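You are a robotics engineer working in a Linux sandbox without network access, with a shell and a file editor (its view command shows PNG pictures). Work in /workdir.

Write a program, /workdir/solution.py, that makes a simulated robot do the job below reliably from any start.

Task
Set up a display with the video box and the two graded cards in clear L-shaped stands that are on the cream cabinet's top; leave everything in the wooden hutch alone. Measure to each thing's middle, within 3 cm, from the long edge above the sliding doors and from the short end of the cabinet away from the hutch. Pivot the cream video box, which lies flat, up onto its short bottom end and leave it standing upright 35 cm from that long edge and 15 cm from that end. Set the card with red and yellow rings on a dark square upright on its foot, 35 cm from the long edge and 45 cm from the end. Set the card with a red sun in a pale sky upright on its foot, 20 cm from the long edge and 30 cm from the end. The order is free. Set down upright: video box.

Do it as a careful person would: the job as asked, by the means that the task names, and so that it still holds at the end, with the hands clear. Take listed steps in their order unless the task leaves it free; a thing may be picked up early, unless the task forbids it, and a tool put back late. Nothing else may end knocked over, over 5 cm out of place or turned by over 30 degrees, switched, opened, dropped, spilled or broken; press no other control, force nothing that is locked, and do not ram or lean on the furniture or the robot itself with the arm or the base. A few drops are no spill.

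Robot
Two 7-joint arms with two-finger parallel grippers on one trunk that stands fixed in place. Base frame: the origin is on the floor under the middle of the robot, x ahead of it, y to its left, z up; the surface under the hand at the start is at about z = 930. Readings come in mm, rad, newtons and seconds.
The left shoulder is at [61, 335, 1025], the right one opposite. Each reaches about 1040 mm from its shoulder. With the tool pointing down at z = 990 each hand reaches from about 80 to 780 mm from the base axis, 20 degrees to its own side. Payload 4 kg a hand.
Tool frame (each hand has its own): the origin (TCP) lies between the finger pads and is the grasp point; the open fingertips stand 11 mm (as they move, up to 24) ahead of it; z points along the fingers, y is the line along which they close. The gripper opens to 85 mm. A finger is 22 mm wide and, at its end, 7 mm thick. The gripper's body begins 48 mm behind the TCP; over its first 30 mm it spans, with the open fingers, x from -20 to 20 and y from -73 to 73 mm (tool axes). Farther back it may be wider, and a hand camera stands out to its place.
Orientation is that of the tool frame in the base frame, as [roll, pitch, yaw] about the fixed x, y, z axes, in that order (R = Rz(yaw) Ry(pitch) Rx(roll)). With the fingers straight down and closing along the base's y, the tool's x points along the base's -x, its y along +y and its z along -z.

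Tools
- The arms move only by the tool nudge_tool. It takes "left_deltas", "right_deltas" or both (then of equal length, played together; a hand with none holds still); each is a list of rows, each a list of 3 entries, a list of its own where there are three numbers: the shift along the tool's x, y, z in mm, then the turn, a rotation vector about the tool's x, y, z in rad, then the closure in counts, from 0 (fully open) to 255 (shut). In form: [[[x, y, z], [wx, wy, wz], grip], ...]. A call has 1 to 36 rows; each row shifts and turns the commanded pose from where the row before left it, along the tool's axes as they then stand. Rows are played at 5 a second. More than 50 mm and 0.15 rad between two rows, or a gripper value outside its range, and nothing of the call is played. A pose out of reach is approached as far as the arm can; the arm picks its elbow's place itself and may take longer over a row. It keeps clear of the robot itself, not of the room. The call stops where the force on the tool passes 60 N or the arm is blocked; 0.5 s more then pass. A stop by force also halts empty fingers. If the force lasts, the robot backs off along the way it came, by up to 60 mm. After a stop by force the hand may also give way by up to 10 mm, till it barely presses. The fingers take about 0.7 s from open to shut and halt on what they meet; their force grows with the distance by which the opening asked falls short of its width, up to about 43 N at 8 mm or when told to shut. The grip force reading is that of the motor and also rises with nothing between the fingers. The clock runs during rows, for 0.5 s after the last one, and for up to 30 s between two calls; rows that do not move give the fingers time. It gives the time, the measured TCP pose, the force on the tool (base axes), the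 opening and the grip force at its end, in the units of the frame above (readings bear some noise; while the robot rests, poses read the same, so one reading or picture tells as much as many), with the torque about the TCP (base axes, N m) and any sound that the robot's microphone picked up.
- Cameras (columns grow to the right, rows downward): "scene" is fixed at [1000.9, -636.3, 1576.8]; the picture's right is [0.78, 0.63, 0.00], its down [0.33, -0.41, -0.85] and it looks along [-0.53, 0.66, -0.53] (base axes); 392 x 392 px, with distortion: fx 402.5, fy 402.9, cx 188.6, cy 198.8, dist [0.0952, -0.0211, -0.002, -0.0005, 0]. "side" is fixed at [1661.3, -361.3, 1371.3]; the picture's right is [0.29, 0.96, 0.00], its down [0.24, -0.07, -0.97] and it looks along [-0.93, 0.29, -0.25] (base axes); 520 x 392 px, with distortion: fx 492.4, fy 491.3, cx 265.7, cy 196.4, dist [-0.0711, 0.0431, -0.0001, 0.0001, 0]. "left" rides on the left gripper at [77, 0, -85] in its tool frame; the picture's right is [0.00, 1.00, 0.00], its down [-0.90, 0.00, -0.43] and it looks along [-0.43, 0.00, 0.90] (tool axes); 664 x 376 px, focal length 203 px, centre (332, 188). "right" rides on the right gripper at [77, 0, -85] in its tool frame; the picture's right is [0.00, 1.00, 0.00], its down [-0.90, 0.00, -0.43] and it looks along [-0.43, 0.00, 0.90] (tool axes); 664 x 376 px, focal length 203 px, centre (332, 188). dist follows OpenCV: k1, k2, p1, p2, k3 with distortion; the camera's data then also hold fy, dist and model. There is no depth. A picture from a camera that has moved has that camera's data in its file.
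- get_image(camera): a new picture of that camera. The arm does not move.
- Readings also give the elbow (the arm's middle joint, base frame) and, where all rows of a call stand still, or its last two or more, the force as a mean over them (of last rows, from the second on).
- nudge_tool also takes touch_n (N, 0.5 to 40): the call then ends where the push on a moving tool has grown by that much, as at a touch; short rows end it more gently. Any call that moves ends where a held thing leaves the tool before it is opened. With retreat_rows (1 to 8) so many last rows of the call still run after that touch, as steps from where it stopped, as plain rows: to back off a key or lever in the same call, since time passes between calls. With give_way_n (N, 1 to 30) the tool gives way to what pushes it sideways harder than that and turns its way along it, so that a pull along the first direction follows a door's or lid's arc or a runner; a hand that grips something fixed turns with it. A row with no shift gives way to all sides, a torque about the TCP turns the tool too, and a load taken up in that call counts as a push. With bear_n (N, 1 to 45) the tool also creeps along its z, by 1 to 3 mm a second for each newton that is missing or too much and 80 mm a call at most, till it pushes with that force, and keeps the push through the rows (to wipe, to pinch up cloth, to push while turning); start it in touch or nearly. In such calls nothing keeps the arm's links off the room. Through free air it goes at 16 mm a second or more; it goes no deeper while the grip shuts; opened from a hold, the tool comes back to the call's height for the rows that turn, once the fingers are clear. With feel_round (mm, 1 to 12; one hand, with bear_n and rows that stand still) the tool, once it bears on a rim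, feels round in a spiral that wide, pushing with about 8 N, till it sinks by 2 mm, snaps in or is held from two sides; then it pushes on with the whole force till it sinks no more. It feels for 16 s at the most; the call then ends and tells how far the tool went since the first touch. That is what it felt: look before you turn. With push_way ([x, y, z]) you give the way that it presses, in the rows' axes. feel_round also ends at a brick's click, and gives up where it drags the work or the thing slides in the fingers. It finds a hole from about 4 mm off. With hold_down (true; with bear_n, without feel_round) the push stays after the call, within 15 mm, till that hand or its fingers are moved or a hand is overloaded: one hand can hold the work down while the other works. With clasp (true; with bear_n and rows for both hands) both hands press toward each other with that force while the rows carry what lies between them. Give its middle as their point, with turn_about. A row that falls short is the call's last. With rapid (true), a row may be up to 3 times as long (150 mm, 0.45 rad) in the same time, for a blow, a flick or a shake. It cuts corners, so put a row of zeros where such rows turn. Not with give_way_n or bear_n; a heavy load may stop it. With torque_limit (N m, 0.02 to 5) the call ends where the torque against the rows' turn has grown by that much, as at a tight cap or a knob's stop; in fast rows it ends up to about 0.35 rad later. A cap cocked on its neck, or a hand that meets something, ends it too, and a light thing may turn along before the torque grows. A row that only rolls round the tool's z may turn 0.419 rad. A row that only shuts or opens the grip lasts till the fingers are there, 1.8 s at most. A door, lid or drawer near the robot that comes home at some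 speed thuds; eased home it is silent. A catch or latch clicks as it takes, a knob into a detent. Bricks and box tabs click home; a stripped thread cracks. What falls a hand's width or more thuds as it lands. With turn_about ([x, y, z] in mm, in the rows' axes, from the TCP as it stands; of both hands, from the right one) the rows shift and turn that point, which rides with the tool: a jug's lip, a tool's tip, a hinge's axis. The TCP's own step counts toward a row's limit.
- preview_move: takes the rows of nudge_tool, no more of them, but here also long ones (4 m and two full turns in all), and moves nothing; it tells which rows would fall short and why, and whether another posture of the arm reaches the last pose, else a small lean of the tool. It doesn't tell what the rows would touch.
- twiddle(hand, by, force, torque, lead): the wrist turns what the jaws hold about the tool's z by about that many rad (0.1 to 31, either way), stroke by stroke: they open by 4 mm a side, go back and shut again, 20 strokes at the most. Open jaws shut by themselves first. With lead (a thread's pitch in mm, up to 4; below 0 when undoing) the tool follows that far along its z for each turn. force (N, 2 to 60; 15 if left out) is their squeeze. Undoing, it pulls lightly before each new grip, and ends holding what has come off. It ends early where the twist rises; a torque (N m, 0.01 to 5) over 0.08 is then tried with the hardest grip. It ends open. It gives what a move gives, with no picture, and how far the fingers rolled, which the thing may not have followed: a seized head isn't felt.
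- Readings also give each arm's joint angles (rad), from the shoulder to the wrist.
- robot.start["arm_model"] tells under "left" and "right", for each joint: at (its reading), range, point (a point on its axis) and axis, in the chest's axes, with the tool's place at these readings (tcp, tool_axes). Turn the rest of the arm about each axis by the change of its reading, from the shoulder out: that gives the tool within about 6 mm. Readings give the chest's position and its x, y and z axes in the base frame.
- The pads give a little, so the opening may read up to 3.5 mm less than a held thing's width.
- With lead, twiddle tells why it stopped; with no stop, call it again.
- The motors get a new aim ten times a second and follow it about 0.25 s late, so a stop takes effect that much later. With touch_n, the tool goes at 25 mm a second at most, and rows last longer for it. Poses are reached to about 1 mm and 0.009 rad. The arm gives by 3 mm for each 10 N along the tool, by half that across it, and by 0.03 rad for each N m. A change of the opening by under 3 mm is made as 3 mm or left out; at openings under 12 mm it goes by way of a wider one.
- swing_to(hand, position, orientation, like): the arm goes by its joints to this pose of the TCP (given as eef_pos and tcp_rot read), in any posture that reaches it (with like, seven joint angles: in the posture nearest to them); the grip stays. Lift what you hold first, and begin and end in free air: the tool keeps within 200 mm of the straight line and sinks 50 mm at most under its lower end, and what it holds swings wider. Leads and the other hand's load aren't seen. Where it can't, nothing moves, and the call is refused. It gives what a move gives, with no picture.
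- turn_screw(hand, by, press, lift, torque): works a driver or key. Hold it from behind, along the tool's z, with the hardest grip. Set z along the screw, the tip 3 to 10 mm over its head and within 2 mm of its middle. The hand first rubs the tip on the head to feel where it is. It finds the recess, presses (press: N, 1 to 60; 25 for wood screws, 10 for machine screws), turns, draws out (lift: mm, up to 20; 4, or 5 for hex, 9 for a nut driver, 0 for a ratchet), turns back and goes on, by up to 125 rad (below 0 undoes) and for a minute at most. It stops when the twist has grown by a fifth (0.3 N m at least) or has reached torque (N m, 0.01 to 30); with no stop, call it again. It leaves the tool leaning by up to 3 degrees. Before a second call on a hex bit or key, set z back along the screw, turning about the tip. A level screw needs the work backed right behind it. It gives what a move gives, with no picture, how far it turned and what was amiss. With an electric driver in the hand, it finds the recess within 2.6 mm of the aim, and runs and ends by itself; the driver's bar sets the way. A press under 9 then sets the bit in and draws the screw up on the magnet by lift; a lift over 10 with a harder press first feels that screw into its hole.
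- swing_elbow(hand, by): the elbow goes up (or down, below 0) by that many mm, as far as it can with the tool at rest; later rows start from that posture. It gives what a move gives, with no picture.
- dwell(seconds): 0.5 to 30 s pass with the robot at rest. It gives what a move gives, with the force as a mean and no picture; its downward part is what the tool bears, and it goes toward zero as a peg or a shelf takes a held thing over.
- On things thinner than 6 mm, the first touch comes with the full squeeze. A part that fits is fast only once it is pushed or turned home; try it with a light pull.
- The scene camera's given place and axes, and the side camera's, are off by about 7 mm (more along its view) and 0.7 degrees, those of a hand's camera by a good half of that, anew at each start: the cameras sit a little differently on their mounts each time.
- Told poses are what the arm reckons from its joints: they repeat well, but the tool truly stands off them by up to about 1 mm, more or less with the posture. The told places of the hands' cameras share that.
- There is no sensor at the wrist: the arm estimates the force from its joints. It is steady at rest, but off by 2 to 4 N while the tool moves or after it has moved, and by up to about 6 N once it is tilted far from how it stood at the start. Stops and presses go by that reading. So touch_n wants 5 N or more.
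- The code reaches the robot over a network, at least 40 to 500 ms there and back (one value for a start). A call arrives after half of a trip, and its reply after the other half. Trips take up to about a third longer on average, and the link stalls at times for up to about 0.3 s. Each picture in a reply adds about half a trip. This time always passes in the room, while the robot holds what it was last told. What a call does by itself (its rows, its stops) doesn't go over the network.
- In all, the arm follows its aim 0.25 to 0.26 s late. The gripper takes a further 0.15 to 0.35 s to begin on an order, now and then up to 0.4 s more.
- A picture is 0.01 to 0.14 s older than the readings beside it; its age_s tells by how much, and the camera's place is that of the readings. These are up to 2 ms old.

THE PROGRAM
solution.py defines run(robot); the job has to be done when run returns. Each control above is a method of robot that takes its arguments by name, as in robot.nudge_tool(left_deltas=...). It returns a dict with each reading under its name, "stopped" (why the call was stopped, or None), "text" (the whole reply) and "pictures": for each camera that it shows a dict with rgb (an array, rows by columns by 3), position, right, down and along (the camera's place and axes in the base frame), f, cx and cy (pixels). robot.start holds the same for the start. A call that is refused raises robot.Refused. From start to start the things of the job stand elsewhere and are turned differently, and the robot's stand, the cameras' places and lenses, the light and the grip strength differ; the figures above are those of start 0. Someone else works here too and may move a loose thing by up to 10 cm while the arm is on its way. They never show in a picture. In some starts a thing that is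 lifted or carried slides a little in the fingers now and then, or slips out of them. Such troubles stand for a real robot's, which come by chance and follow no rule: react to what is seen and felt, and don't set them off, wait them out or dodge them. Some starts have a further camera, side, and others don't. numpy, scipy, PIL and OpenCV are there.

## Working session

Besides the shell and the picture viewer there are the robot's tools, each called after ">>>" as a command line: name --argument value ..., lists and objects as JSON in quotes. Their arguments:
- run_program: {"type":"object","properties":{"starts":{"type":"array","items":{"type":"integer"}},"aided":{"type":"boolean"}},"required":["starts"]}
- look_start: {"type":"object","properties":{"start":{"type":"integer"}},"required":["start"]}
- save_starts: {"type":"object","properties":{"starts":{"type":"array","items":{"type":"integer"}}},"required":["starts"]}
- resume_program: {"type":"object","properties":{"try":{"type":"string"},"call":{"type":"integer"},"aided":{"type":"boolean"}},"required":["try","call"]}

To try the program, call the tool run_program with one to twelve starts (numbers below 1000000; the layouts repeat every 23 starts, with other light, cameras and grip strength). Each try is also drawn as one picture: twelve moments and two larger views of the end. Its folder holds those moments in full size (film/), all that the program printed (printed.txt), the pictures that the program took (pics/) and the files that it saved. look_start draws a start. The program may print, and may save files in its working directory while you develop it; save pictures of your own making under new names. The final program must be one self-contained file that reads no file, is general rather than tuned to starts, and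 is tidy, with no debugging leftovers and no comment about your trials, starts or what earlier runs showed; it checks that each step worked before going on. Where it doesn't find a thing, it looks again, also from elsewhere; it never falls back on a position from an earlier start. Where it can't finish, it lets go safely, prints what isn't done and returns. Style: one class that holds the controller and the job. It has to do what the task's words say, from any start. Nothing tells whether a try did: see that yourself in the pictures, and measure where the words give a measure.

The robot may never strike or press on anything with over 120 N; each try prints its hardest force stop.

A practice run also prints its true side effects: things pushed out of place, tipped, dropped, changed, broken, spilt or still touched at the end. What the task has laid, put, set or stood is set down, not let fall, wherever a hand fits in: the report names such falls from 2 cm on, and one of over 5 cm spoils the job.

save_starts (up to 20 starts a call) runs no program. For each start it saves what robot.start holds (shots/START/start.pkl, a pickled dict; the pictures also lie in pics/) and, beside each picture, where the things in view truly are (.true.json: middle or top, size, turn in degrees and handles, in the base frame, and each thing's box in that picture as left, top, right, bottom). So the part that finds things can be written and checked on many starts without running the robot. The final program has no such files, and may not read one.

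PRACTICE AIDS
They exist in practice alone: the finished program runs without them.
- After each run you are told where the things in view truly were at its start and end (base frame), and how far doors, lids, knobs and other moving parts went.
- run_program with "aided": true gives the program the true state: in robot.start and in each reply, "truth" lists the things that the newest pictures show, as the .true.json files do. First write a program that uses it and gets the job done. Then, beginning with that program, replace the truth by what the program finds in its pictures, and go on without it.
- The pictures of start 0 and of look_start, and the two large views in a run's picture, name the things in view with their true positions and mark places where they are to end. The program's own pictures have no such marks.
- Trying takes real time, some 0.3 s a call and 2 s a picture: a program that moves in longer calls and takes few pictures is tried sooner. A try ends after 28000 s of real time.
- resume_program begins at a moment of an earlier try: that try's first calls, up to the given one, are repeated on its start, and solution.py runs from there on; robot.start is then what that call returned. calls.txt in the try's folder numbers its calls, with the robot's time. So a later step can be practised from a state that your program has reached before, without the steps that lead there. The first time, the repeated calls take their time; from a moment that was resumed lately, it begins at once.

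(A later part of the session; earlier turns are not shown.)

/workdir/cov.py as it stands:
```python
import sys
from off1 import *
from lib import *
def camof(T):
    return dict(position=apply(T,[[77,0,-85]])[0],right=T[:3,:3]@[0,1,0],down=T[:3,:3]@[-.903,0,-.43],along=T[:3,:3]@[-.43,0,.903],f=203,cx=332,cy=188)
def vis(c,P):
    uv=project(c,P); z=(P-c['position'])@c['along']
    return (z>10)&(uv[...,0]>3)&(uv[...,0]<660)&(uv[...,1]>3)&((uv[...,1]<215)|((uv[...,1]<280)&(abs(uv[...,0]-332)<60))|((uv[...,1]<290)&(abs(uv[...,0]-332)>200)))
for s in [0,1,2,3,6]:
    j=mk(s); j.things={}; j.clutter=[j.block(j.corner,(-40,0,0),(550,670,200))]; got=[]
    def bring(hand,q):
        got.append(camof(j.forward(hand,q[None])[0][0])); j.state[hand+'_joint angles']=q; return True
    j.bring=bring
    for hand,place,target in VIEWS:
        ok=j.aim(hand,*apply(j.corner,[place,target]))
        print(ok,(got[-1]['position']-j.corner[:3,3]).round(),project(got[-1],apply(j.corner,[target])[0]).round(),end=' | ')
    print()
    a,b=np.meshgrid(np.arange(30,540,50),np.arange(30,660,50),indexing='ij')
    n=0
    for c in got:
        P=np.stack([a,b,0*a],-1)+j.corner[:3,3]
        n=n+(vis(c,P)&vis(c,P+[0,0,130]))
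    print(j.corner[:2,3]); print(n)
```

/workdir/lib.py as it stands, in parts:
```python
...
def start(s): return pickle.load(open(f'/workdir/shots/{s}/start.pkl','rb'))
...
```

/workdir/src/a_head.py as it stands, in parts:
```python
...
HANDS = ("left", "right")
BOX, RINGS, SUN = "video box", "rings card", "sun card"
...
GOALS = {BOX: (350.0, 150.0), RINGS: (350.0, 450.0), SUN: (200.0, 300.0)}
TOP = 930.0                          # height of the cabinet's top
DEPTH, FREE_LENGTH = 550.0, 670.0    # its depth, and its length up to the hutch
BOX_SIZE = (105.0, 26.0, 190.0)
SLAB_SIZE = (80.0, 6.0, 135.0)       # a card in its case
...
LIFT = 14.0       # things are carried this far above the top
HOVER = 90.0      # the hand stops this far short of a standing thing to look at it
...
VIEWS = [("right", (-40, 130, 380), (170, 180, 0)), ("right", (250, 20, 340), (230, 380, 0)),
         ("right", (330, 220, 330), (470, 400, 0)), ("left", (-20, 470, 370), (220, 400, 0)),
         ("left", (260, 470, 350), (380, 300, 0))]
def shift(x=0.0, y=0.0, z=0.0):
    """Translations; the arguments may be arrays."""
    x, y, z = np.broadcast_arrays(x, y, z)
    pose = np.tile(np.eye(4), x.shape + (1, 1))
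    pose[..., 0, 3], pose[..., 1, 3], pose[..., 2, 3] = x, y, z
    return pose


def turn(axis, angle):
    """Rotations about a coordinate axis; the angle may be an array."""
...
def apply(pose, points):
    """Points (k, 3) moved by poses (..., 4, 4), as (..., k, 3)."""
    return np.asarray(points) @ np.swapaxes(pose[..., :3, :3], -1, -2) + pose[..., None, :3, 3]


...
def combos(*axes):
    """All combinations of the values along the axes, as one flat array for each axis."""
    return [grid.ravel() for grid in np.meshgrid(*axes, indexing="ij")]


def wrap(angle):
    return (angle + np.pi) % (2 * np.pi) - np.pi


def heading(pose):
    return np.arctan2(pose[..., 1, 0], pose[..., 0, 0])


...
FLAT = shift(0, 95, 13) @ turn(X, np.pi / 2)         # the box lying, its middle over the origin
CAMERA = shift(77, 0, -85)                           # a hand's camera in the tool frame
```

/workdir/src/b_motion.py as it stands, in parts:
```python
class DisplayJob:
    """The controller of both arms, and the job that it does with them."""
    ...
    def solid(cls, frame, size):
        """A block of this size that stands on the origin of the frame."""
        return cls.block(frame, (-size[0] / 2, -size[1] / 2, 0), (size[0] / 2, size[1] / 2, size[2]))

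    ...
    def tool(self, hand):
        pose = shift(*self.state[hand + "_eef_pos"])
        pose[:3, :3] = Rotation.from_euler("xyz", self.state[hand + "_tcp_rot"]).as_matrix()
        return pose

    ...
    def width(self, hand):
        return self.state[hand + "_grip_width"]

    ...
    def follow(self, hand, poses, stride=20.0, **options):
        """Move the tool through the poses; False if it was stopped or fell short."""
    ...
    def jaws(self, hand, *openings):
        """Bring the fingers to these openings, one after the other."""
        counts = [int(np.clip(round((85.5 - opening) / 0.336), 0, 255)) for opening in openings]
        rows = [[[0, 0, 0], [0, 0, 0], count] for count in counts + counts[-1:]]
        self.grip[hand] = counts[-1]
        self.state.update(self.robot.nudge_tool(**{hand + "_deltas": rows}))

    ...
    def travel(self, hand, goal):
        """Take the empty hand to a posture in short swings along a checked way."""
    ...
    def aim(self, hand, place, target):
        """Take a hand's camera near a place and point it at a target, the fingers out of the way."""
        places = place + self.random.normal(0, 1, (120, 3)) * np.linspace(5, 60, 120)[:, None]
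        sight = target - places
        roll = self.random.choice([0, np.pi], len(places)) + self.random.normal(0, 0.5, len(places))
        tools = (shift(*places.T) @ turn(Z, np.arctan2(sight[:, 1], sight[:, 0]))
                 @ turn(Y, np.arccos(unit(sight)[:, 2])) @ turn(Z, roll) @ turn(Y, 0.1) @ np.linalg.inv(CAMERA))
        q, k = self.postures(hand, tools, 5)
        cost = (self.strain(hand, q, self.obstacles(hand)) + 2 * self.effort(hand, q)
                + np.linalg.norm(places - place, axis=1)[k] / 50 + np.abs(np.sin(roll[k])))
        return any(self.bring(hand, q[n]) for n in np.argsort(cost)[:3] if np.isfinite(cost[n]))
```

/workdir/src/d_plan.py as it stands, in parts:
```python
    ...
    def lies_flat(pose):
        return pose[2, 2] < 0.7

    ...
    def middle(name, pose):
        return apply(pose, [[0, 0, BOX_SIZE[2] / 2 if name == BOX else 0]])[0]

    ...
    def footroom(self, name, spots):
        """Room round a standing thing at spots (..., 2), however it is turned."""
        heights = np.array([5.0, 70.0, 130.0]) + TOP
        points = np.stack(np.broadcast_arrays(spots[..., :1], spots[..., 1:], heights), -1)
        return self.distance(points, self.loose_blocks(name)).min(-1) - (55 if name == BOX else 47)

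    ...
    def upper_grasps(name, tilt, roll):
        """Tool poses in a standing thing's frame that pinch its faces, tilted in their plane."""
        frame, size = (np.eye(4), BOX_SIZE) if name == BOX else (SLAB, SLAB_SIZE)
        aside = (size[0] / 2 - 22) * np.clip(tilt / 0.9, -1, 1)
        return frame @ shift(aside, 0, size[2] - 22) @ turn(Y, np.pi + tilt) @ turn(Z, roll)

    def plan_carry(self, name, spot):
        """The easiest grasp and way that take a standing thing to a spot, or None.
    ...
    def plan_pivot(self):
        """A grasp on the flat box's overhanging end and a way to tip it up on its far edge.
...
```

```bash
cd /workdir && cat > src/e_job.py <<'EOF'

    # ---------------------------------------------------------------- handling

    def holds(self, hand, name):
        thickness = (BOX_SIZE if name == BOX else SLAB_SIZE)[1]
        return thickness - 4.5 < self.width(hand) < thickness + 5 and self.state[hand + "_finger_force"] > 8

    def take(self, hand, name):
        """Shut the fingers in stages, so that the thing lines up between them."""
        self.jaws(hand, *([45, 32, 17] if name == BOX else [45, 28, 18, 0]))
        return self.holds(hand, name)

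    def set_down(self, hand, height):
        """Lower the tool to this height, or until it has twice felt the top bear what it holds."""
        stops = [np.inf]
        for _ in range(4):
            pose = self.tool(hand)
            pose[2, 3] = min(height - 2, pose[2, 3])
            if self.follow(hand, [pose], 2.5, touch_n=10) or stops[-1] - self.tool(hand)[2, 3] < 2:
                return
            stops.append(self.tool(hand)[2, 3])

    def let_go(self, hand):
        """Ease the grip so that the thing settles between the fingers, then open and back away."""
        self.jaws(hand, *np.minimum(self.width(hand) + np.array([7, 15, 85]), 85))
        return self.follow(hand, [self.tool(hand) @ shift(z=-HOVER)], 15)

    def carry(self, name, plan):
        """Move a standing thing as planned; True once it is seen standing where it was put."""
        hand, seen = plan["hand"], self.things[name]
        if not self.bring(hand, plan["hover"]) or not self.confirm(name, hand):
            return False
        grasp = self.things[name] @ np.linalg.inv(seen) @ plan["grasp"]
        done = (self.follow(hand, [grasp @ shift(z=-HOVER), grasp @ shift(z=-55)], 15)
                and self.follow(hand, [grasp], 6, touch_n=12)
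                and self.confirm(name, hand) and self.take(hand, name))
        if done:
            done = self.follow(hand, [shift(z=LIFT) @ grasp, *plan["path"][1:]], 10) and self.holds(hand, name)
            if self.holds(hand, name):
                self.set_down(hand, grasp[2, 3])
                self.things[name] = self.tool(hand) @ np.linalg.inv(plan["hold"])
        return self.let_go(hand) and done and self.confirm(name, hand)

    def pivot(self, plan):
        """Tip the flat box up on its bottom edge; True once it is seen standing."""
        hand, seen = plan["hand"], self.things[BOX]
        if not self.bring(hand, plan["hover"]) or not self.confirm(BOX, hand):
            return False
        moved = self.things[BOX] @ np.linalg.inv(seen)
        approach, path = moved @ plan["approach"], moved @ plan["path"]
        if not (self.follow(hand, approach[:-3], 15) and self.follow(hand, approach[-3:], 6, touch_n=12)
                and self.confirm(BOX, hand) and self.take(hand, BOX)):
            self.jaws(hand, 85)
            self.follow(hand, approach[-2::-1], 15)
            return False
        done = self.follow(hand, path, 12) and self.holds(hand, BOX)
        if done:
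            self.set_down(hand, path[-1][2, 3])
            self.things[BOX] = self.tool(hand) @ np.linalg.inv(plan["hold"])
        return self.let_go(hand) and done and self.confirm(BOX, hand)

    # ---------------------------------------------------------------- the job

    def goal(self, name):
        return apply(self.corner, [[*GOALS[name], 0]])[0, :2]

    def placed(self, name):
        pose = self.things.get(name)
        return (pose is not None and not self.lies_flat(pose)
                and np.linalg.norm(pose[:2, 3] - self.goal(name)) < 18)

    def missing(self):
        return [name for name in GOALS if not self.placed(name)]

    def spare_spots(self, name):
        """Roomy places to put a thing for the time being, away from where the others belong."""
        across, along = combos(np.arange(70, DEPTH - 100, 40), np.arange(70, FREE_LENGTH - 130, 40))
        spots = apply(self.corner, np.c_[across, along, 0 * along])[:, :2]
        taken = np.array([self.goal(other) for other in GOALS if other != name] + [self.things[name][:2, 3]])
        spots = spots[(self.footroom(name, spots) > 50) & (np.linalg.norm(spots[:, None] - taken, axis=2).min(1) > 110)]
        detour = np.linalg.norm(spots - taken[-1], axis=1) + np.linalg.norm(spots - self.goal(name), axis=1)
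        return spots[np.argsort(detour)[:12:3]]

    def step(self):
        """Do the next move that can be planned; False if there is none or it went wrong."""
        names = [name for name in self.missing() if name in self.things]
        standing = [name for name in names if not self.lies_flat(self.things[name])]
        if BOX in names and BOX not in standing:
            plan = self.plan_pivot()
            if plan:
                return self.pivot(plan)
        moves = [(name, self.goal(name)) for name in standing]
        moves += [(name, spot) for name in standing[::-1] for spot in self.spare_spots(name)]
        for name, spot in moves:
            plan = self.plan_carry(name, spot)
            if plan:
                return self.carry(name, plan)
        return False

    def work(self):
        """Survey and work by turns, until a survey shows everything in its place."""
        for _ in range(6):
            self.survey()
            if not self.missing():
                break
            for _ in range(8):
                if not self.missing() or not self.step():
                    break
        for hand in HANDS:
            self.travel(hand, self.rest[hand])
        for name in self.missing():
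            print("Not done: the", name, "does not stand in its place.")


def run(robot):
    DisplayJob(robot).work()
EOF
cat > src/z_dev.py <<'EOF'


# ======================= development layer (never part of the final file)
import pickle, time, traceback
WATCH = ("video box", "graded trading card", "trinket box", "cream cabinet top")


class Spy:
    def __init__(self, robot):
        self._r, self.start, self.Refused = robot, robot.start, robot.Refused
        self.log, self.tag, self.job, self.n = [], "", None, 0
        self.log.append(dict(call="start", n=0, tag="start", pics=robot.start.get("pictures"), clock=0,
                             truth=[t for t in robot.start.get("truth") or [] if t["name"] in WATCH]))

    def __getattr__(self, name):
        f = getattr(self._r, name)

        def call(**kw):
            self.n += 1
            try:
                r = f(**kw)
            except self.Refused as e:
                print("   refused", name, str(e)[:200])
                raise
            j = self.job
            self.log.append(dict(call=name, n=self.n, tag=self.tag, kw=kw, pics=r.get("pictures"), clock=r.get("clock"),
                                 truth=[t for t in r.get("truth") or [] if t["name"] in WATCH],
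                                 state={k: v for k, v in r.items() if k not in ("pictures", "truth", "arm_model")},
                                 things=dict(j.things) if j else None, corner=j.corner if j else None))
            if r.get("stopped"):
                print("   STOP", self.n, name, r["stopped"][:150])
            return r
        return call


def traced(name):
    f = getattr(DisplayJob, name)

    def g(self, *a, **k):
        spy = self.robot
        old = spy.tag
        spy.tag = (old + "/" + name + ":" + ",".join(x for x in a if isinstance(x, str)))
        t0 = time.time()
        r = f(self, *a, **k)
        spy.tag = old
        s = self.state
        hand = next((x for x in a if isinstance(x, str) and x in HANDS), None)
        extra = ""
        if hand:
            extra = f" p={s[hand + '_eef_pos']} F={s[hand + '_contact_force']} w={self.width(hand)} g={s[hand + '_finger_force']}"
        if isinstance(r, dict):
            res = f"{r.get('hand')} cost {r.get('cost', 0):.2f}"
        else:
            res = str(r)[:80]
        print(f"[{s['clock']:.0f}s #{spy.n}] {'  ' * old.count('/')}{name} {[x for x in a if isinstance(x, str)]} -> {res}{extra} ({time.time() - t0:.0f}s)")
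        if name in ("survey", "confirm"):
            print("        corner", self.corner[:2, 3].round(1), np.degrees(heading(self.corner)).round(1),
                  {n: (self.middle(n, p).round().tolist(), round(float(np.degrees(heading(p)))), "flat" * bool(self.lies_flat(p)))
                   for n, p in self.things.items()})
            tr = next((e["truth"] for e in spy.log[::-1] if e["truth"]), [])
            if tr:
                print("        truth ", [(t["name"][:5], t.get("centre"), t["yaw"], t.get("tilt")) for t in tr if "centre" in t])
        return r
    setattr(DisplayJob, name, g)


for _n in ("survey", "confirm", "carry", "pivot", "take", "set_down", "let_go", "plan_carry", "plan_pivot", "plan_push", "push",
           "find_cabinet"):
    if hasattr(DisplayJob, _n):
        traced(_n)


def run(robot):
    spy = Spy(robot)
    try:
        spy.job = DisplayJob(spy)
        spy.job.work()
    finally:
        pickle.dump(spy.log, open("log.pkl", "wb"))
EOF
cat > src/c_truth.py <<'EOF'
    def snap(self, camera):
        self.from_truth(self.robot.get_image(camera=camera)["truth"])

    def from_truth(self, truth):
        cards = sorted([t for t in truth if "card" in t["name"]], key=lambda t: t["centre"][0])
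        for t in truth:
            T = shift(*t.get("centre", [0, 0])[:2], TOP) @ turn(Z, np.radians(t["yaw"]))
            if t["name"] == "video box":
                self.things[BOX] = T @ FLAT if t["tilt"] > 45 else T
            if t["name"] == "trinket box":
                self.clutter = [self.solid(T, (50, 65, 62))]
            if t["name"] == "cream cabinet top":
                self.corner = shift(t["top"][0] - 275, t["top"][1] - 280, TOP)
            if "card" in t["name"]:
                if t["tilt"] > 30:
                    T = T @ FLAT
                if SUN in self.things and RINGS in self.things:
                    n = min((RINGS, SUN), key=lambda n: np.linalg.norm(self.things[n][:2, 3] - T[:2, 3]))
                elif len(cards) == 2:
                    n = RINGS if t is cards[0] else SUN
                else:
                    continue
                self.things[n] = T

    def survey(self):
        if self.corner is None:
            self.from_truth(self.state["truth"])
        for hand, place, target in VIEWS[:5]:
            if self.aim(hand, *apply(self.corner, [place, target])):
                self.snap(hand)
            else:
                print("no view", place)
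        return True

    def confirm(self, name, hand):
        before = self.things[name]
        self.snap(hand)
        return (np.linalg.norm(self.middle(name, before) - self.middle(name, self.things[name])) < 15
                and abs(wrap(heading(before) - heading(self.things[name]))) < 0.25)
EOF
python - <<'EOF'
import re
p='/workdir/src/d_plan.py'; s=open(p).read()
s=s.replace("shift(aside, 0, size[2] - 22) @","shift(aside, 0, size[2] - 28) @")
open(p,'w').write(s)
p='/workdir/src/b_motion.py'; s=open(p).read()
s=s.replace("@ turn(Y, 0.1) @ np.linalg.inv(CAMERA)","@ turn(Y, 0.15) @ np.linalg.inv(CAMERA)")
open(p,'w').write(s)
EOF
python cov.py | head -3; timeout 560 python off1.py
```

```text
True [-47. 129. 388.] [332. 126.] | True [244.  27. 338.] [332. 126.] | True [328. 219. 343.] [332. 126.] | True [-28. 476. 377.] [332. 126.] | True [244. 485. 333.] [332. 126.] | 
[ 300. -350.]
[[3 3 4 4 3 3 3 3 3 2 1 1 0]
0 [ 300. -350.] right 3.28 [ 90. -50.] [ 30.   0. 183.] [165. 188.] [ 1.1  0.4 -0.3  1.9 -2.4 -1.8 -0.5] 0.8 way 4
     video box right 0.47 [ 15. -50.] skew 0.0 swivel 20.0 [ 0.5  0.3 -0.1  1.2  0.3  1.7  1.6] 1.1
     sun card right 0.5 [31. -0.] skew 0.0 swivel 0.0 [0.6 0.6 0.2 1.  0.2 1.1 2.2] 1.1
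     rings card left 0.45 [10. -5.] skew 0.0 swivel 0.0 [1.  0.  0.1 1.6 0.1 1.4 0.8] 1.1
1 [ 350. -300.] right 2.53 [ 90. -40.] [  0.   0. 185.] [162. 191.] [ 1.1  0.4 -0.3  1.7  0.9  1.8 -0.3] 1.3 way 4
     video box right 0.52 [ 30. -30.] skew 0.0 swivel 0.0 [ 0.6  0.3 -0.4  1.3  0.6  1.6  1.6] 1.0
     sun card right 1.23 [31. 73.] skew 0.0 swivel -20.0 [ 0.2  0.8 -0.   0.6 -0.4  1.5  0.7] 0.3
     rings card left 0.36 [ 18. -28.] skew 0.0 swivel 20.0 [ 0.2 -0.2 -0.1  1.8 -0.1  1.2  2.7] 0.9
2 [ 300. -350.] right 3.26 [ 90. -50.] [ 30.   0. 183.] [165. 188.] [ 1.1  0.4 -0.3  1.9 -2.4 -1.8 -0.5] 0.8 way 5
     video box right 0.47 [ 15. -50.] skew 0.0 swivel 20.0 [0.7 0.3 0.1 1.2 0.2 1.7 1.7] 1.1
     sun card right 0.67 [ 31. -19.] skew 0.0 swivel 0.0 [0.6 0.8 0.1 0.5 0.4 1.5 1.9] 1.0
     rings card right 0.91 [ 31. 107.] skew 0.0 swivel -40.0 [ 0.5  0.3 -0.2  1.4 -0.5  1.2  1. ] 0.8
3 [ 300. -300.] right 3.66 [ 90. -40.] [-30.   0. 185.] [162. 191.] [ 1.1  0.5 -0.4  1.7  0.8  1.9 -0.4] 0.7 way 3
     video box right 0.43 [ 15. -30.] skew 0.0 swivel 20.0 [ 0.6  0.2 -0.2  1.2  0.3  1.6  1.9] 1.2
     sun card left 4.48 [46. -8.] skew 49.0 swivel -20.0 [ 0.8  0.4  1.   1.6 -0.9  0.6  0.5] 1.6
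     rings card left 0.58 [31. -6.] skew 0.0 swivel 20.0 [ 0.2 -0.3 -0.6  2.   0.2  1.   2.7] 1.1
4 [ 300. -350.] right 3.33 [ 90. -50.] [ 30.   0. 183.] [165. 188.] [ 1.1  0.4 -0.3  1.9 -2.4 -1.8 -0.5] 1.0 way 4
     video box right 0.59 [ 15. -50.] skew 0.0 swivel 20.0 [0.9 0.3 0.3 1.2 0.2 1.7 1.7] 1.2
     sun card left 0.81 [46. -0.] skew 0.0 swivel 0.0 [0.6 0.5 0.1 1.3 0.5 0.7 2.6] 1.3
     rings card left 0.51 [ 18. -33.] skew 0.0 swivel 0.0 [ 0.8 -0.   0.2  1.7 -0.   1.2  0.7] 1.5
5 [ 350. -350.] right 2.37 [ 90. -40.] [  0.   0. 185.] [165. 188.] [ 1.   0.3 -0.3  1.9  0.9  1.7 -0.3] 1.9 way 3
     video box right 0.7 [ 30. -50.] skew 0.0 swivel 20.0 [ 0.6  0.4 -0.4  1.1  0.6  1.7  1.4] 1.2
     sun card right 0.81 [46.  3.] skew 0.0 swivel 0.0 [ 0.4  0.6 -0.3  1.1  0.8  0.8  2.5] 1.2
     rings card right 0.9 [ 31. 107.] skew 0.0 swivel -40.0 [ 0.3  0.6 -0.2  1.  -0.4  1.5  1.1] 0.8
6 [ 400. -250.] right 2.11 [ 90. -30.] [  0.   0. 185.] [162. 191.] [ 1.   0.4 -0.3  1.7  1.   1.6 -0.2] 2.9 way 2
     video box right 0.65 [ 30. -30.] skew 0.0 swivel 20.0 [1.  0.4 0.2 1.  0.4 1.6 1.8] 1.4
     sun card NONE 1.5
     rings card right 2.72 [61. 99.] skew 0.0 swivel -40.0 [ 0.3  0.9 -0.1  0.8 -1.   1.4  1.4] 0.4
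7 [ 300. -350.] right 3.3 [ 90. -50.] [ 30.   0. 183.] [165. 188.] [ 1.1  0.4 -0.3  1.9 -2.4 -1.8 -0.5] 0.9 way 4
     video box right 0.57 [ 15. -50.] skew 0.0 swivel 20.0 [0.8 0.3 0.2 1.2 0.2 1.7 1.7] 1.5
     sun card NONE 0.0
     rings card right 1.05 [ 31. 100.] skew 0.0 swivel -40.0 [ 0.3  0.8  0.2  0.6 -0.7  1.7  1.2] 0.3
8 [ 350. -300.] right 2.53 [ 90. -40.] [  0.   0. 185.] [162. 191.] [ 1.1  0.4 -0.3  1.7  0.9  1.8 -0.3] 1.4 way 2
     video box right 0.51 [ 30. -30.] skew 0.0 swivel 0.0 [ 0.9  0.3 -0.   1.3  0.5  1.5  1.7] 1.2
     sun card right 1.21 [46. 21.] skew 0.0 swivel 0.0 [ 0.7  0.6  0.5  1.2 -0.5  0.6  0.5] 0.4
     rings card left 0.47 [18. 51.] skew 0.0 swivel -20.0 [ 0.5  0.6 -0.2  0.8  0.4  1.7  2.3] 1.1
9 [ 400. -300.] right 2.14 [ 90. -30.] [  0.   0. 185.] [162. 191.] [ 1.1  0.3 -0.1  1.8  0.9  1.5 -0.2] 2.6 way 2
     video box right 0.63 [ 30. -30.] skew 0.0 swivel 0.0 [1.1 0.3 0.4 1.2 0.4 1.4 1.9] 1.1
     sun card left 2.29 [ 31. -28.] skew 0.0 swivel 0.0 [ 0.7  0.9  1.2  0.5 -1.1  1.4  0.7] 0.4
     rings card left 0.58 [ 18. -14.] skew 0.0 swivel 0.0 [ 0.5  0.7  0.2  0.7 -0.1  1.5  0.5] 0.7
10 [ 350. -300.] right 2.52 [ 90. -40.] [  0.   0. 185.] [162. 191.] [ 1.1  0.4 -0.3  1.7  0.9  1.8 -0.3] 1.5 way 3
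     video box right 0.51 [ 30. -30.] skew 0.0 swivel 0.0 [1.  0.3 0.2 1.3 0.5 1.5 1.8] 1.1
     sun card left 5.85 [ 46. -68.] skew 26.0 swivel 0.0 [ 0.4  0.9  1.   0.9  1.6 -1.6 -1.9] 0.7
     rings card left 0.6 [18.  6.] skew 0.0 swivel 0.0 [ 0.2  0.4 -0.2  1.2  0.2  1.3  0.1] 0.6
11 [ 300. -350.] right 3.29 [ 90. -50.] [ 30.   0. 183.] [165. 188.] [ 1.   0.4 -0.3  1.9 -2.4 -1.8 -0.5] 0.8 way 4
     video box right 0.5 [ 15. -50.] skew 0.0 swivel 20.0 [ 0.6  0.3 -0.1  1.2  0.3  1.7  1.6] 1.2
     sun card left 0.4 [ 18. -69.] skew 0.0 swivel 0.0 [ 0.5  0.6  0.2  0.8 -0.3  1.5  1.4] 1.3
     rings card left 0.33 [ 10. -11.] skew 0.0 swivel 0.0 [ 0.6 -0.1  0.   1.7  0.1  1.4  1.2] 1.1
12 [ 300. -300.] right 3.67 [ 90. -40.] [-30.   0. 185.] [162. 191.] [ 1.1  0.5 -0.4  1.7  0.8  1.9 -0.4] 0.7 way 3
     video box right 0.44 [ 15. -30.] skew 0.0 swivel 20.0 [ 0.6  0.2 -0.2  1.2  0.3  1.6  1.9] 1.2
     sun card left 0.83 [ 31. -37.] skew 0.0 swivel 0.0 [ 0.4  0.5  0.1  1.1 -0.2  1.   0. ] 1.1
     rings card left 0.45 [ 31. -10.] skew 0.0 swivel 0.0 [-0.2 -0.1 -0.5  1.9  0.   0.8  2.6] 0.9
13 [ 350. -300.] right 2.54 [ 90. -40.] [  0.   0. 185.] [162. 191.] [ 1.1  0.4 -0.3  1.7  0.9  1.8 -0.3] 1.4 way 3
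     video box right 0.52 [ 30. -30.] skew 0.0 swivel 0.0 [1.  0.3 0.2 1.3 0.5 1.5 1.8] 1.1
     sun card right 1.71 [31. 11.] skew 0.0 swivel 20.0 [ 0.5  0.8  0.2  0.5 -0.   1.3  2.6] 0.9
     rings card left 0.52 [31. 16.] skew 0.0 swivel 0.0 [ 1.   0.2 -0.2  1.5  0.6  1.3  1.9] 1.3
14 [ 350. -350.] right 2.37 [ 90. -40.] [  0.   0. 185.] [165. 188.] [ 1.   0.3 -0.3  1.9  0.9  1.7 -0.3] 1.8 way 2
     video box right 0.71 [ 30. -50.] skew 0.0 swivel 20.0 [ 0.7  0.4 -0.2  1.2  0.6  1.7  1.4] 1.1
     sun card right 1.62 [31. 55.] skew 0.0 swivel 0.0 [ 0.4  0.9  0.9  0.5 -1.2  1.6  1.2] 0.5
     rings card left 0.52 [31. 16.] skew 0.0 swivel 0.0 [ 0.7  0.1 -0.3  1.6  0.6  1.3  2. ] 1.0
15 [ 400. -250.] right 2.11 [ 90. -30.] [  0.   0. 185.] [162. 191.] [ 1.   0.4 -0.3  1.7  1.   1.6 -0.2] 2.8 way 4
     video box right 0.65 [ 30. -30.] skew 0.0 swivel 20.0 [0.9 0.4 0.1 1.  0.5 1.6 1.8] 1.0
     sun card left 1.32 [46. -9.] skew 0.0 swivel 0.0 [ 0.   0.6  0.   1.1 -0.2  0.6  0. ] 0.4
     rings card left 0.27 [18.  6.] skew 0.0 swivel 0.0 [0.4 0.3 0.1 1.3 0.1 1.3 2.1] 1.0
16 [ 350. -350.] right 2.4 [ 90. -40.] [  0.   0. 185.] [165. 188.] [ 1.   0.3 -0.3  1.9  0.9  1.7 -0.3] 1.8 way 4
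     video box right 0.76 [ 30. -50.] skew 0.0 swivel 20.0 [ 0.6  0.4 -0.3  1.1  0.6  1.7  1.4] 1.2
     sun card NONE 0.0
     rings card left 0.49 [ 18. -39.] skew 0.0 swivel 0.0 [ 1.   0.4  0.7  1.3 -0.4  1.3  1. ] 1.1
17 [ 300. -300.] right 3.66 [ 90. -40.] [-30.   0. 185.] [162. 191.] [ 1.1  0.5 -0.4  1.7  0.8  1.9 -0.4] 0.8 way 3
     video box right 0.42 [ 15. -30.] skew 0.0 swivel 20.0 [ 0.7  0.2 -0.1  1.2  0.3  1.6  1.9] 1.2
     sun card right 0.81 [46. 22.] skew 0.0 swivel 0.0 [0.7 0.6 0.2 1.2 0.  0.6 2.7] 1.2
     rings card left 0.24 [ 10. -64.] skew 0.0 swivel 0.0 [ 0.6  0.   0.4  1.6 -0.2  1.4  2.5] 1.2
18 [ 350. -350.] right 2.36 [ 90. -40.] [  0.   0. 185.] [165. 188.] [ 1.   0.3 -0.3  1.9  0.9  1.7 -0.3] 1.8 way 2
     video box right 0.69 [ 30. -50.] skew 0.0 swivel 20.0 [1.  0.4 0.4 1.2 0.4 1.6 1.6] 1.2
     sun card left 0.96 [ 46. -41.] skew 0.0 swivel 0.0 [ 0.4  0.6  0.2  1.1 -0.7  0.8  1. ] 0.4
     rings card left 0.29 [ 18. -21.] skew 0.0 swivel 0.0 [ 0.4  0.1  0.1  1.5 -0.   1.2  2.6] 1.1
19 [ 300. -300.] right 3.67 [ 90. -40.] [-30.   0. 185.] [162. 191.] [ 1.1  0.5 -0.4  1.7  0.8  1.9 -0.4] 0.8 way 4
     video box right 0.43 [ 15. -30.] skew 0.0 swivel 20.0 [ 0.5  0.3 -0.3  1.2  0.3  1.6  1.8] 1.2
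     sun card left 0.63 [ 31. -89.] skew 0.0 swivel 0.0 [ 0.3  0.6  0.1  0.9 -0.6  1.5  1. ] 0.3
     rings card left 0.64 [ 18. -43.] skew 0.0 swivel 0.0 [ 0.6  0.2  0.4  1.4 -0.2  1.2 -0.1] 0.9
20 [ 300. -300.] right 3.68 [ 90. -40.] [-30.   0. 185.] [162. 191.] [ 1.1  0.5 -0.4  1.7  0.8  1.9 -0.4] 0.8 way 4
     video box right 0.44 [ 15. -30.] skew 0.0 swivel 20.0 [ 0.5  0.3 -0.3  1.2  0.3  1.6  1.8] 1.3
     sun card right 1.1 [31. 38.] skew 0.0 swivel -40.0 [ 0.4  0.5  0.1  1.1 -0.2  1.   0. ] 0.9
     rings card left 0.6 [18. -2.] skew 0.0 swivel 0.0 [0.8 0.2 0.3 1.4 0.1 1.2 0.2] 1.0
21 [ 300. -300.] right 3.67 [ 90. -40.] [-30.   0. 185.] [162. 191.] [ 1.1  0.5 -0.4  1.7  0.8  1.9 -0.4] 0.8 way 4
     video box right 0.44 [ 15. -30.] skew 0.0 swivel 20.0 [ 0.5  0.3 -0.3  1.2  0.3  1.6  1.8] 1.2
     sun card NONE 0.0
     rings card left 0.3 [18.  0.] skew 0.0 swivel 0.0 [0.6 0.2 0.  1.4 0.2 1.3 1.9] 1.2
22 [ 300. -350.] right 3.26 [ 90. -50.] [ 30.   0. 183.] [165. 188.] [ 1.1  0.4 -0.3  1.9 -2.4 -1.8 -0.5] 0.8 way 5
     video box right 0.48 [ 15. -50.] skew 0.0 swivel 20.0 [0.8 0.3 0.2 1.2 0.2 1.7 1.7] 1.1
     sun card left 0.42 [18. 16.] skew 0.0 swivel 0.0 [ 0.9  0.8  0.4  0.5 -0.   1.7  1.7] 1.4
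     rings card left 0.7 [ 18. -77.] skew 0.0 swivel 20.0 [ 1.   0.1  0.7  1.6 -0.3  1.3  0.5] 0.7
```

```bash
cd /workdir && cat src/a_head.py src/b_motion.py src/c_truth.py src/d_plan.py src/e_job.py src/z_dev.py > solution.py && python -c "import solution"
```

```text
(no output)
```

>>> run_program --starts '[1,2,3,4,5,6,7,8,9,10,11,12]' --aided true

```text
start 1: the program ran to its end; ended at 276 s after 134 calls; force stops 0; side effects: none; picture: runs/010_start1/film.png
truly, at the start (base frame, mm): video box middle [410.0, -120.0, 943.0], turned -90.0 degrees; cream cabinet top top [625.0, -20.0, 930.0], turned -90.0 degrees; graded trading card middle [405.0, 167.0, 999.0], turned 5.0 degrees; graded trading card middle [712.0, 26.0, 999.0], turned -124.0 degrees; paperback book middle [488.0, 473.0, 1064.0], turned 0.0 degrees; paperback book middle [493.0, 496.0, 1064.0], turned 0.0 degrees; paperback book middle [492.0, 519.0, 1064.0], turned 0.0 degrees; paperback book middle [486.0, 543.0, 1064.0], turned 0.0 degrees
truly, at the end (base frame, mm): video box middle [693.0, -146.0, 1025.0], turned -30.0 degrees; cream cabinet top top [625.0, -20.0, 930.0], turned -90.0 degrees; graded trading card middle [699.0, 151.0, 999.0], turned 25.0 degrees; graded trading card middle [551.0, 0.0, 999.0], turned 136.0 degrees; paperback book middle [488.0, 473.0, 1064.0], turned 0.0 degrees; paperback book middle [493.0, 496.0, 1064.0], turned 0.0 degrees; paperback book middle [492.0, 519.0, 1064.0], turned 0.0 degrees; paperback book middle [486.0, 543.0, 1064.0], turned 0.0 degrees
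195s #95]   confirm ['sun card', 'right'] -> True p=[699.4, -32.0, 1115.3] F=[1.3, -0.1, 0.1] w=85.2 g=0.0 (2s)
        corner [ 350. -300.] 0.0 {'video box': ([693.0, -146.0, 1025.0], -30, ''), 'rings card': ([699.0, 151.0, 930.0], 25, ''), 'sun card': ([712.0, 26.0, 930.0], -124, '')}
        truth  [('video', [693.0, -146.0, 1025.0], -30.0, 0), ('grade', [699.0, 151.0, 999.0], 25.0, 0), ('grade', [712.0, 26.0, 999.0], -124.0, 0), ('trink', [850.0, 352.0, 960.0], 0.0, 0)]
[199s #98]   confirm ['sun card', 'right'] -> True p=[713.1, 13.1, 1038.4] F=[0.6, 1.4, -0.2] w=85.2 g=0.0 (1s)
        corner [ 350. -300.] 0.0 {'video box': ([693.0, -146.0, 1025.0], -30, ''), 'rings card': ([699.0, 151.0, 930.0], 25, ''), 'sun card': ([712.0, 26.0, 930.0], -124, '')}
        truth  [('video', [693.0, -146.0, 1025.0], -30.0, 0), ('grade', [699.0, 151.0, 999.0], 25.0, 0), ('grade', [712.0, 26.0, 999.0], -124.0, 0), ('trink', [850.0, 352.0, 960.0], 0.0, 0)]
[202s #99]   take ['right', 'sun card'] -> True p=[712.9, 13.0, 1039.2] F=[-0.3, -0.7, 1.1] w=6.0 g=32.4 (10s)
   STOP 102 nudge_tool stopped in row 7 (right hand): the force on the tool changed by as much as was asked; the commanded pose now lies on the row's line, as far along as t
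   STOP 103 nudge_tool stopped in row 3 (right hand): the force on the tool changed by as much as was asked; the commanded pose now lies on the row's line, as far along as t
[218s #103]   set_down ['right'] -> None p=[537.1, 0.3, 1042.9] F=[0.8, -0.8, 0.2] w=6.0 g=32.0 (15s)
[222s #105]   let_go ['right'] -> True p=[494.5, 21.3, 1119.9] F=[1.9, 0.2, -0.1] w=85.2 g=0.0 (13s)
[222s #106]   confirm ['sun card', 'right'] -> True p=[494.5, 21.3, 1119.9] F=[1.9, 0.2, -0.1] w=85.2 g=0.0 (1s)
        corner [ 350. -300.] 0.0 {'video box': ([693.0, -146.0, 1025.0], -30, ''), 'rings card': ([699.0, 151.0, 930.0], 25, ''), 'sun card': ([551.0, 0.0, 930.0], 136, '')}
        truth  [('video', [693.0, -146.0, 1025.0], -30.0, 0), ('grade', [699.0, 151.0, 999.0], 25.0, 0), ('grade', [551.0, 0.0, 999.0], 136.0, 0)]
[222s #106] carry ['sun card'] -> True (131s)
[266s #130] survey [] -> True (119s)
        corner [ 350. -300.] 0.0 {'video box': ([693.0, -146.0, 1025.0], -30, ''), 'rings card': ([699.0, 151.0, 930.0], 25, ''), 'sun card': ([551.0, 0.0, 930.0], 136, '')}
        truth  [('video', [693.0, -146.0, 1025.0], -30.0, 0), ('grade', [699.0, 151.0, 999.0], 25.0, 0), ('grade', [551.0, 0.0, 999.0], 136.0, 0), ('trink', [850.0, 352.0, 960.0], 0.0, 0)]

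start 2: the program ran to its end; ended at 248 s after 117 calls; force stops 0; side effects: none; picture: runs/010_start2/film.png
truly, at the start (base frame, mm): video box middle [360.0, -170.0, 943.0], turned -90.0 degrees; cream cabinet top top [575.0, -70.0, 930.0], turned -90.0 degrees; graded trading card middle [343.0, 141.0, 999.0], turned -90.0 degrees; graded trading card middle [771.0, -39.0, 999.0], turned 144.0 degrees; paperback book middle [438.0, 423.0, 1064.0], turned 0.0 degrees; paperback book middle [443.0, 446.0, 1064.0], turned 0.0 degrees; paperback book middle [442.0, 469.0, 1064.0], turned 0.0 degrees; paperback book middle [436.0, 493.0, 1064.0], turned 0.0 degrees; compact disc case middle [460.0, 500.0, 1280.0], turned -91.0 degrees; compact disc case middle [460.0, 500.0, 1291.0], turned -87.0 degrees; compact disc case middle [460.0, 500.0, 1301.0], turned -92.0 degrees; paperback book middle [439.0, 518.0, 1064.0], turned 0.0 degrees; compact disc case middle [460.0, 500.0, 1311.0], turned -93.0 degrees
truly, at the end (base frame, mm): video box middle [652.0, -199.0, 1025.0], turned -69.0 degrees; cream cabinet top top [575.0, -70.0, 930.0], turned -90.0 degrees; graded trading card middle [651.0, 99.0, 999.0], turned -130.0 degrees; graded trading card middle [501.0, -51.0, 999.0], turned 144.0 degrees; paperback book middle [438.0, 423.0, 1064.0], turned 0.0 degrees; paperback book middle [443.0, 446.0, 1064.0], turned 0.0 degrees; compact disc case middle [460.0, 500.0, 1280.0], turned -91.0 degrees; compact disc case middle [460.0, 500.0, 1291.0], turned -87.0 degrees; compact disc case middle [460.0, 500.0, 1301.0], turned -92.0 degrees; compact disc case middle [460.0, 500.0, 1311.0], turned -93.0 degrees; paperback book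 middle [440.0, 566.0, 1064.0], turned 0.0 degrees; paperback book middle [442.0, 589.0, 1064.0], turned 0.0 degrees
99.0, 1025.0], -69, ''), 'rings card': ([651.0, 99.0, 930.0], -130, ''), 'sun card': ([771.0, -39.0, 930.0], 144, '')}
        truth  [('video', [652.0, -199.0, 1025.0], -69.0, 0), ('grade', [651.0, 99.0, 999.0], -130.0, 0), ('grade', [771.0, -39.0, 999.0], 144.0, 0), ('trink', [800.0, 401.0, 960.0], 0.0, 0)]
[136s #64] carry ['rings card'] -> True (133s)
[136s #64] plan_carry ['sun card'] -> left cost 0.84 (1s)
[158s #73]   confirm ['sun card', 'left'] -> True p=[713.0, -24.6, 1114.8] F=[0.5, -2.9, -1.7] w=84.2 g=0.0 (1s)
        corner [ 300. -350.] 0.0 {'video box': ([652.0, -199.0, 1025.0], -69, ''), 'rings card': ([651.0, 99.0, 930.0], -130, ''), 'sun card': ([771.0, -39.0, 930.0], 144, '')}
        truth  [('video', [652.0, -199.0, 1025.0], -69.0, 0), ('grade', [651.0, 99.0, 999.0], -130.0, 0), ('grade', [771.0, -39.0, 999.0], 144.0, 0)]
[162s #76]   confirm ['sun card', 'left'] -> True p=[757.9, -39.3, 1036.5] F=[1.1, -2.2, -0.4] w=84.2 g=0.1 (1s)
        corner [ 300. -350.] 0.0 {'video box': ([652.0, -199.0, 1025.0], -69, ''), 'rings card': ([651.0, 99.0, 930.0], -130, ''), 'sun card': ([771.0, -39.0, 930.0], 144, '')}
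        truth  [('video', [652.0, -199.0, 1025.0], -69.0, 0), ('grade', [651.0, 99.0, 999.0], -130.0, 0), ('grade', [771.0, -39.0, 999.0], 144.0, 0), ('trink', [800.0, 401.0, 960.0], 0.0, 0)]
[165s #77]   take ['left', 'sun card'] -> True p=[757.8, -39.3, 1036.7] F=[0.5, -2.4, -0.8] w=6.1 g=26.9 (7s)
[174s #79]   set_down ['left'] -> None p=[486.6, -51.3, 1037.0] F=[0.8, -2.0, -0.8] w=6.1 g=26.7 (7s)
[179s #81]   let_go ['left'] -> True p=[441.7, -35.9, 1113.5] F=[0.4, -2.4, -0.9] w=85.3 g=0.0 (13s)
[179s #82]   confirm ['sun card', 'left'] -> True p=[441.7, -35.9, 1113.5] F=[0.4, -2.4, -0.9] w=85.3 g=0.0 (1s)
        corner [ 300. -350.] 0.0 {'video box': ([652.0, -199.0, 1025.0], -69, ''), 'rings card': ([651.0, 99.0, 930.0], -130, ''), 'sun card': ([501.0, -51.0, 930.0], 144, '')}
        truth  [('video', [652.0, -199.0, 1025.0], -69.0, 0), ('grade', [651.0, 99.0, 999.0], -130.0, 0), ('grade', [501.0, -51.0, 999.0], 144.0, 0)]
[179s #82] carry ['sun card'] -> True (124s)
[233s #110] survey [] -> True (150s)
        corner [ 300. -350.] 0.0 {'video box': ([652.0, -199.0, 1025.0], -69, ''), 'rings card': ([651.0, 99.0, 930.0], -130, ''), 'sun card': ([501.0, -51.0, 930.0], 144, '')}
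        truth  [('video', [652.0, -199.0, 1025.0], -69.0, 0), ('grade', [651.0, 99.0, 999.0], -130.0, 0), ('grade', [501.0, -51.0, 999.0], 144.0, 0)]

start 3: the program ran to its end; ended at 282 s after 123 calls; force stops 0; side effects: none; picture: runs/010_start3/film.png
truly, at the start (base frame, mm): video box middle [360.0, -120.0, 943.0], turned -90.0 degrees; cream cabinet top top [575.0, -20.0, 930.0], turned -90.0 degrees; graded trading card middle [382.0, 129.0, 999.0], turned 157.0 degrees; graded trading card middle [769.0, 225.0, 999.0], turned -47.0 degrees; paperback book middle [443.0, 496.0, 1064.0], turned 0.0 degrees; paperback book middle [442.0, 519.0, 1064.0], turned 0.0 degrees; paperback book middle [436.0, 543.0, 1064.0], turned 0.0 degrees; compact disc case middle [460.0, 550.0, 1280.0], turned -91.0 degrees; compact disc case middle [460.0, 550.0, 1291.0], turned -87.0 degrees; compact disc case middle [460.0, 550.0, 1301.0], turned -92.0 degrees; paperback book middle [439.0, 568.0, 1064.0], turned 0.0 degrees; compact disc case middle [460.0, 550.0, 1311.0], turned -93.0 degrees; paperback book middle [437.0, 591.0, 1064.0], turned 0.0 degrees; paperback book middle [440.0, 616.0, 1064.0], turned 0.0 degrees; paperback book middle [442.0, 639.0, 1064.0], turned 0.0 degrees
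truly, at the end (base frame, mm): video box middle [649.0, -151.0, 1025.0], turned -10.0 degrees; cream cabinet top top [575.0, -20.0, 930.0], turned -90.0 degrees; graded trading card middle [650.0, 150.0, 999.0], turned -163.0 degrees; graded trading card middle [509.0, -6.0, 999.0], turned -38.0 degrees; paperback book middle [443.0, 496.0, 1064.0], turned 0.0 degrees; paperback book middle [442.0, 519.0, 1064.0], turned 0.0 degrees; paperback book middle [436.0, 543.0, 1064.0], turned 0.0 degrees; compact disc case middle [460.0, 550.0, 1280.0], turned -91.0 degrees; compact disc case middle [460.0, 550.0, 1291.0], turned -87.0 degrees; paperback book middle [439.0, 568.0, 1064.0], turned 0.0 degrees; compact disc case middle [460.0, 550.0, 1301.0], turned -92.0 degrees; compact disc case middle [460.0, 550.0, 1311.0], turned -93.0 degrees; paperback book middle [437.0, 591.0, 1064.0], turned 0.0 degrees; paperback book middle [440.0, 616.0, 1064.0], turned 0.0 degrees; paperback book middle [442.0, 639.0, 1064.0], turned 0.0 degrees
0, 150.0, 930.0], -163, ''), 'sun card': ([769.0, 225.0, 930.0], -47, '')}
        truth  [('video', [649.0, -151.0, 1025.0], -10.0, 0), ('grade', [650.0, 150.0, 999.0], -163.0, 0), ('grade', [769.0, 225.0, 999.0], -47.0, 0), ('trink', [800.0, 447.0, 960.0], 0.0, 0)]
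[150s #69] carry ['rings card'] -> True (102s)
[150s #69] plan_carry ['sun card'] -> left cost 6.36 (1s)
[175s #78]   confirm ['sun card', 'left'] -> True p=[722.8, 251.6, 1115.4] F=[1.5, -3.6, 0.1] w=85.1 g=0.0 (1s)
        corner [ 300. -300.] 0.0 {'video box': ([649.0, -151.0, 1025.0], -10, ''), 'rings card': ([650.0, 150.0, 930.0], -163, ''), 'sun card': ([769.0, 225.0, 930.0], -47, '')}
        truth  [('video', [649.0, -151.0, 1025.0], -10.0, 0), ('grade', [650.0, 150.0, 999.0], -163.0, 0), ('grade', [769.0, 225.0, 999.0], -47.0, 0), ('trink', [800.0, 447.0, 960.0], 0.0, 0)]
[179s #81]   confirm ['sun card', 'left'] -> True p=[767.8, 238.8, 1038.7] F=[-0.7, -3.3, 1.0] w=85.1 g=0.1 (1s)
        corner [ 300. -300.] 0.0 {'video box': ([649.0, -151.0, 1025.0], -10, ''), 'rings card': ([650.0, 150.0, 930.0], -163, ''), 'sun card': ([769.0, 225.0, 930.0], -47, '')}
        truth  [('video', [649.0, -151.0, 1025.0], -10.0, 0), ('grade', [650.0, 150.0, 999.0], -163.0, 0), ('grade', [769.0, 225.0, 999.0], -47.0, 0), ('trink', [800.0, 447.0, 960.0], 0.0, 0)]
[182s #82]   take ['left', 'sun card'] -> True p=[767.4, 238.3, 1039.2] F=[-0.5, -3.4, 0.5] w=6.1 g=36.0 (10s)
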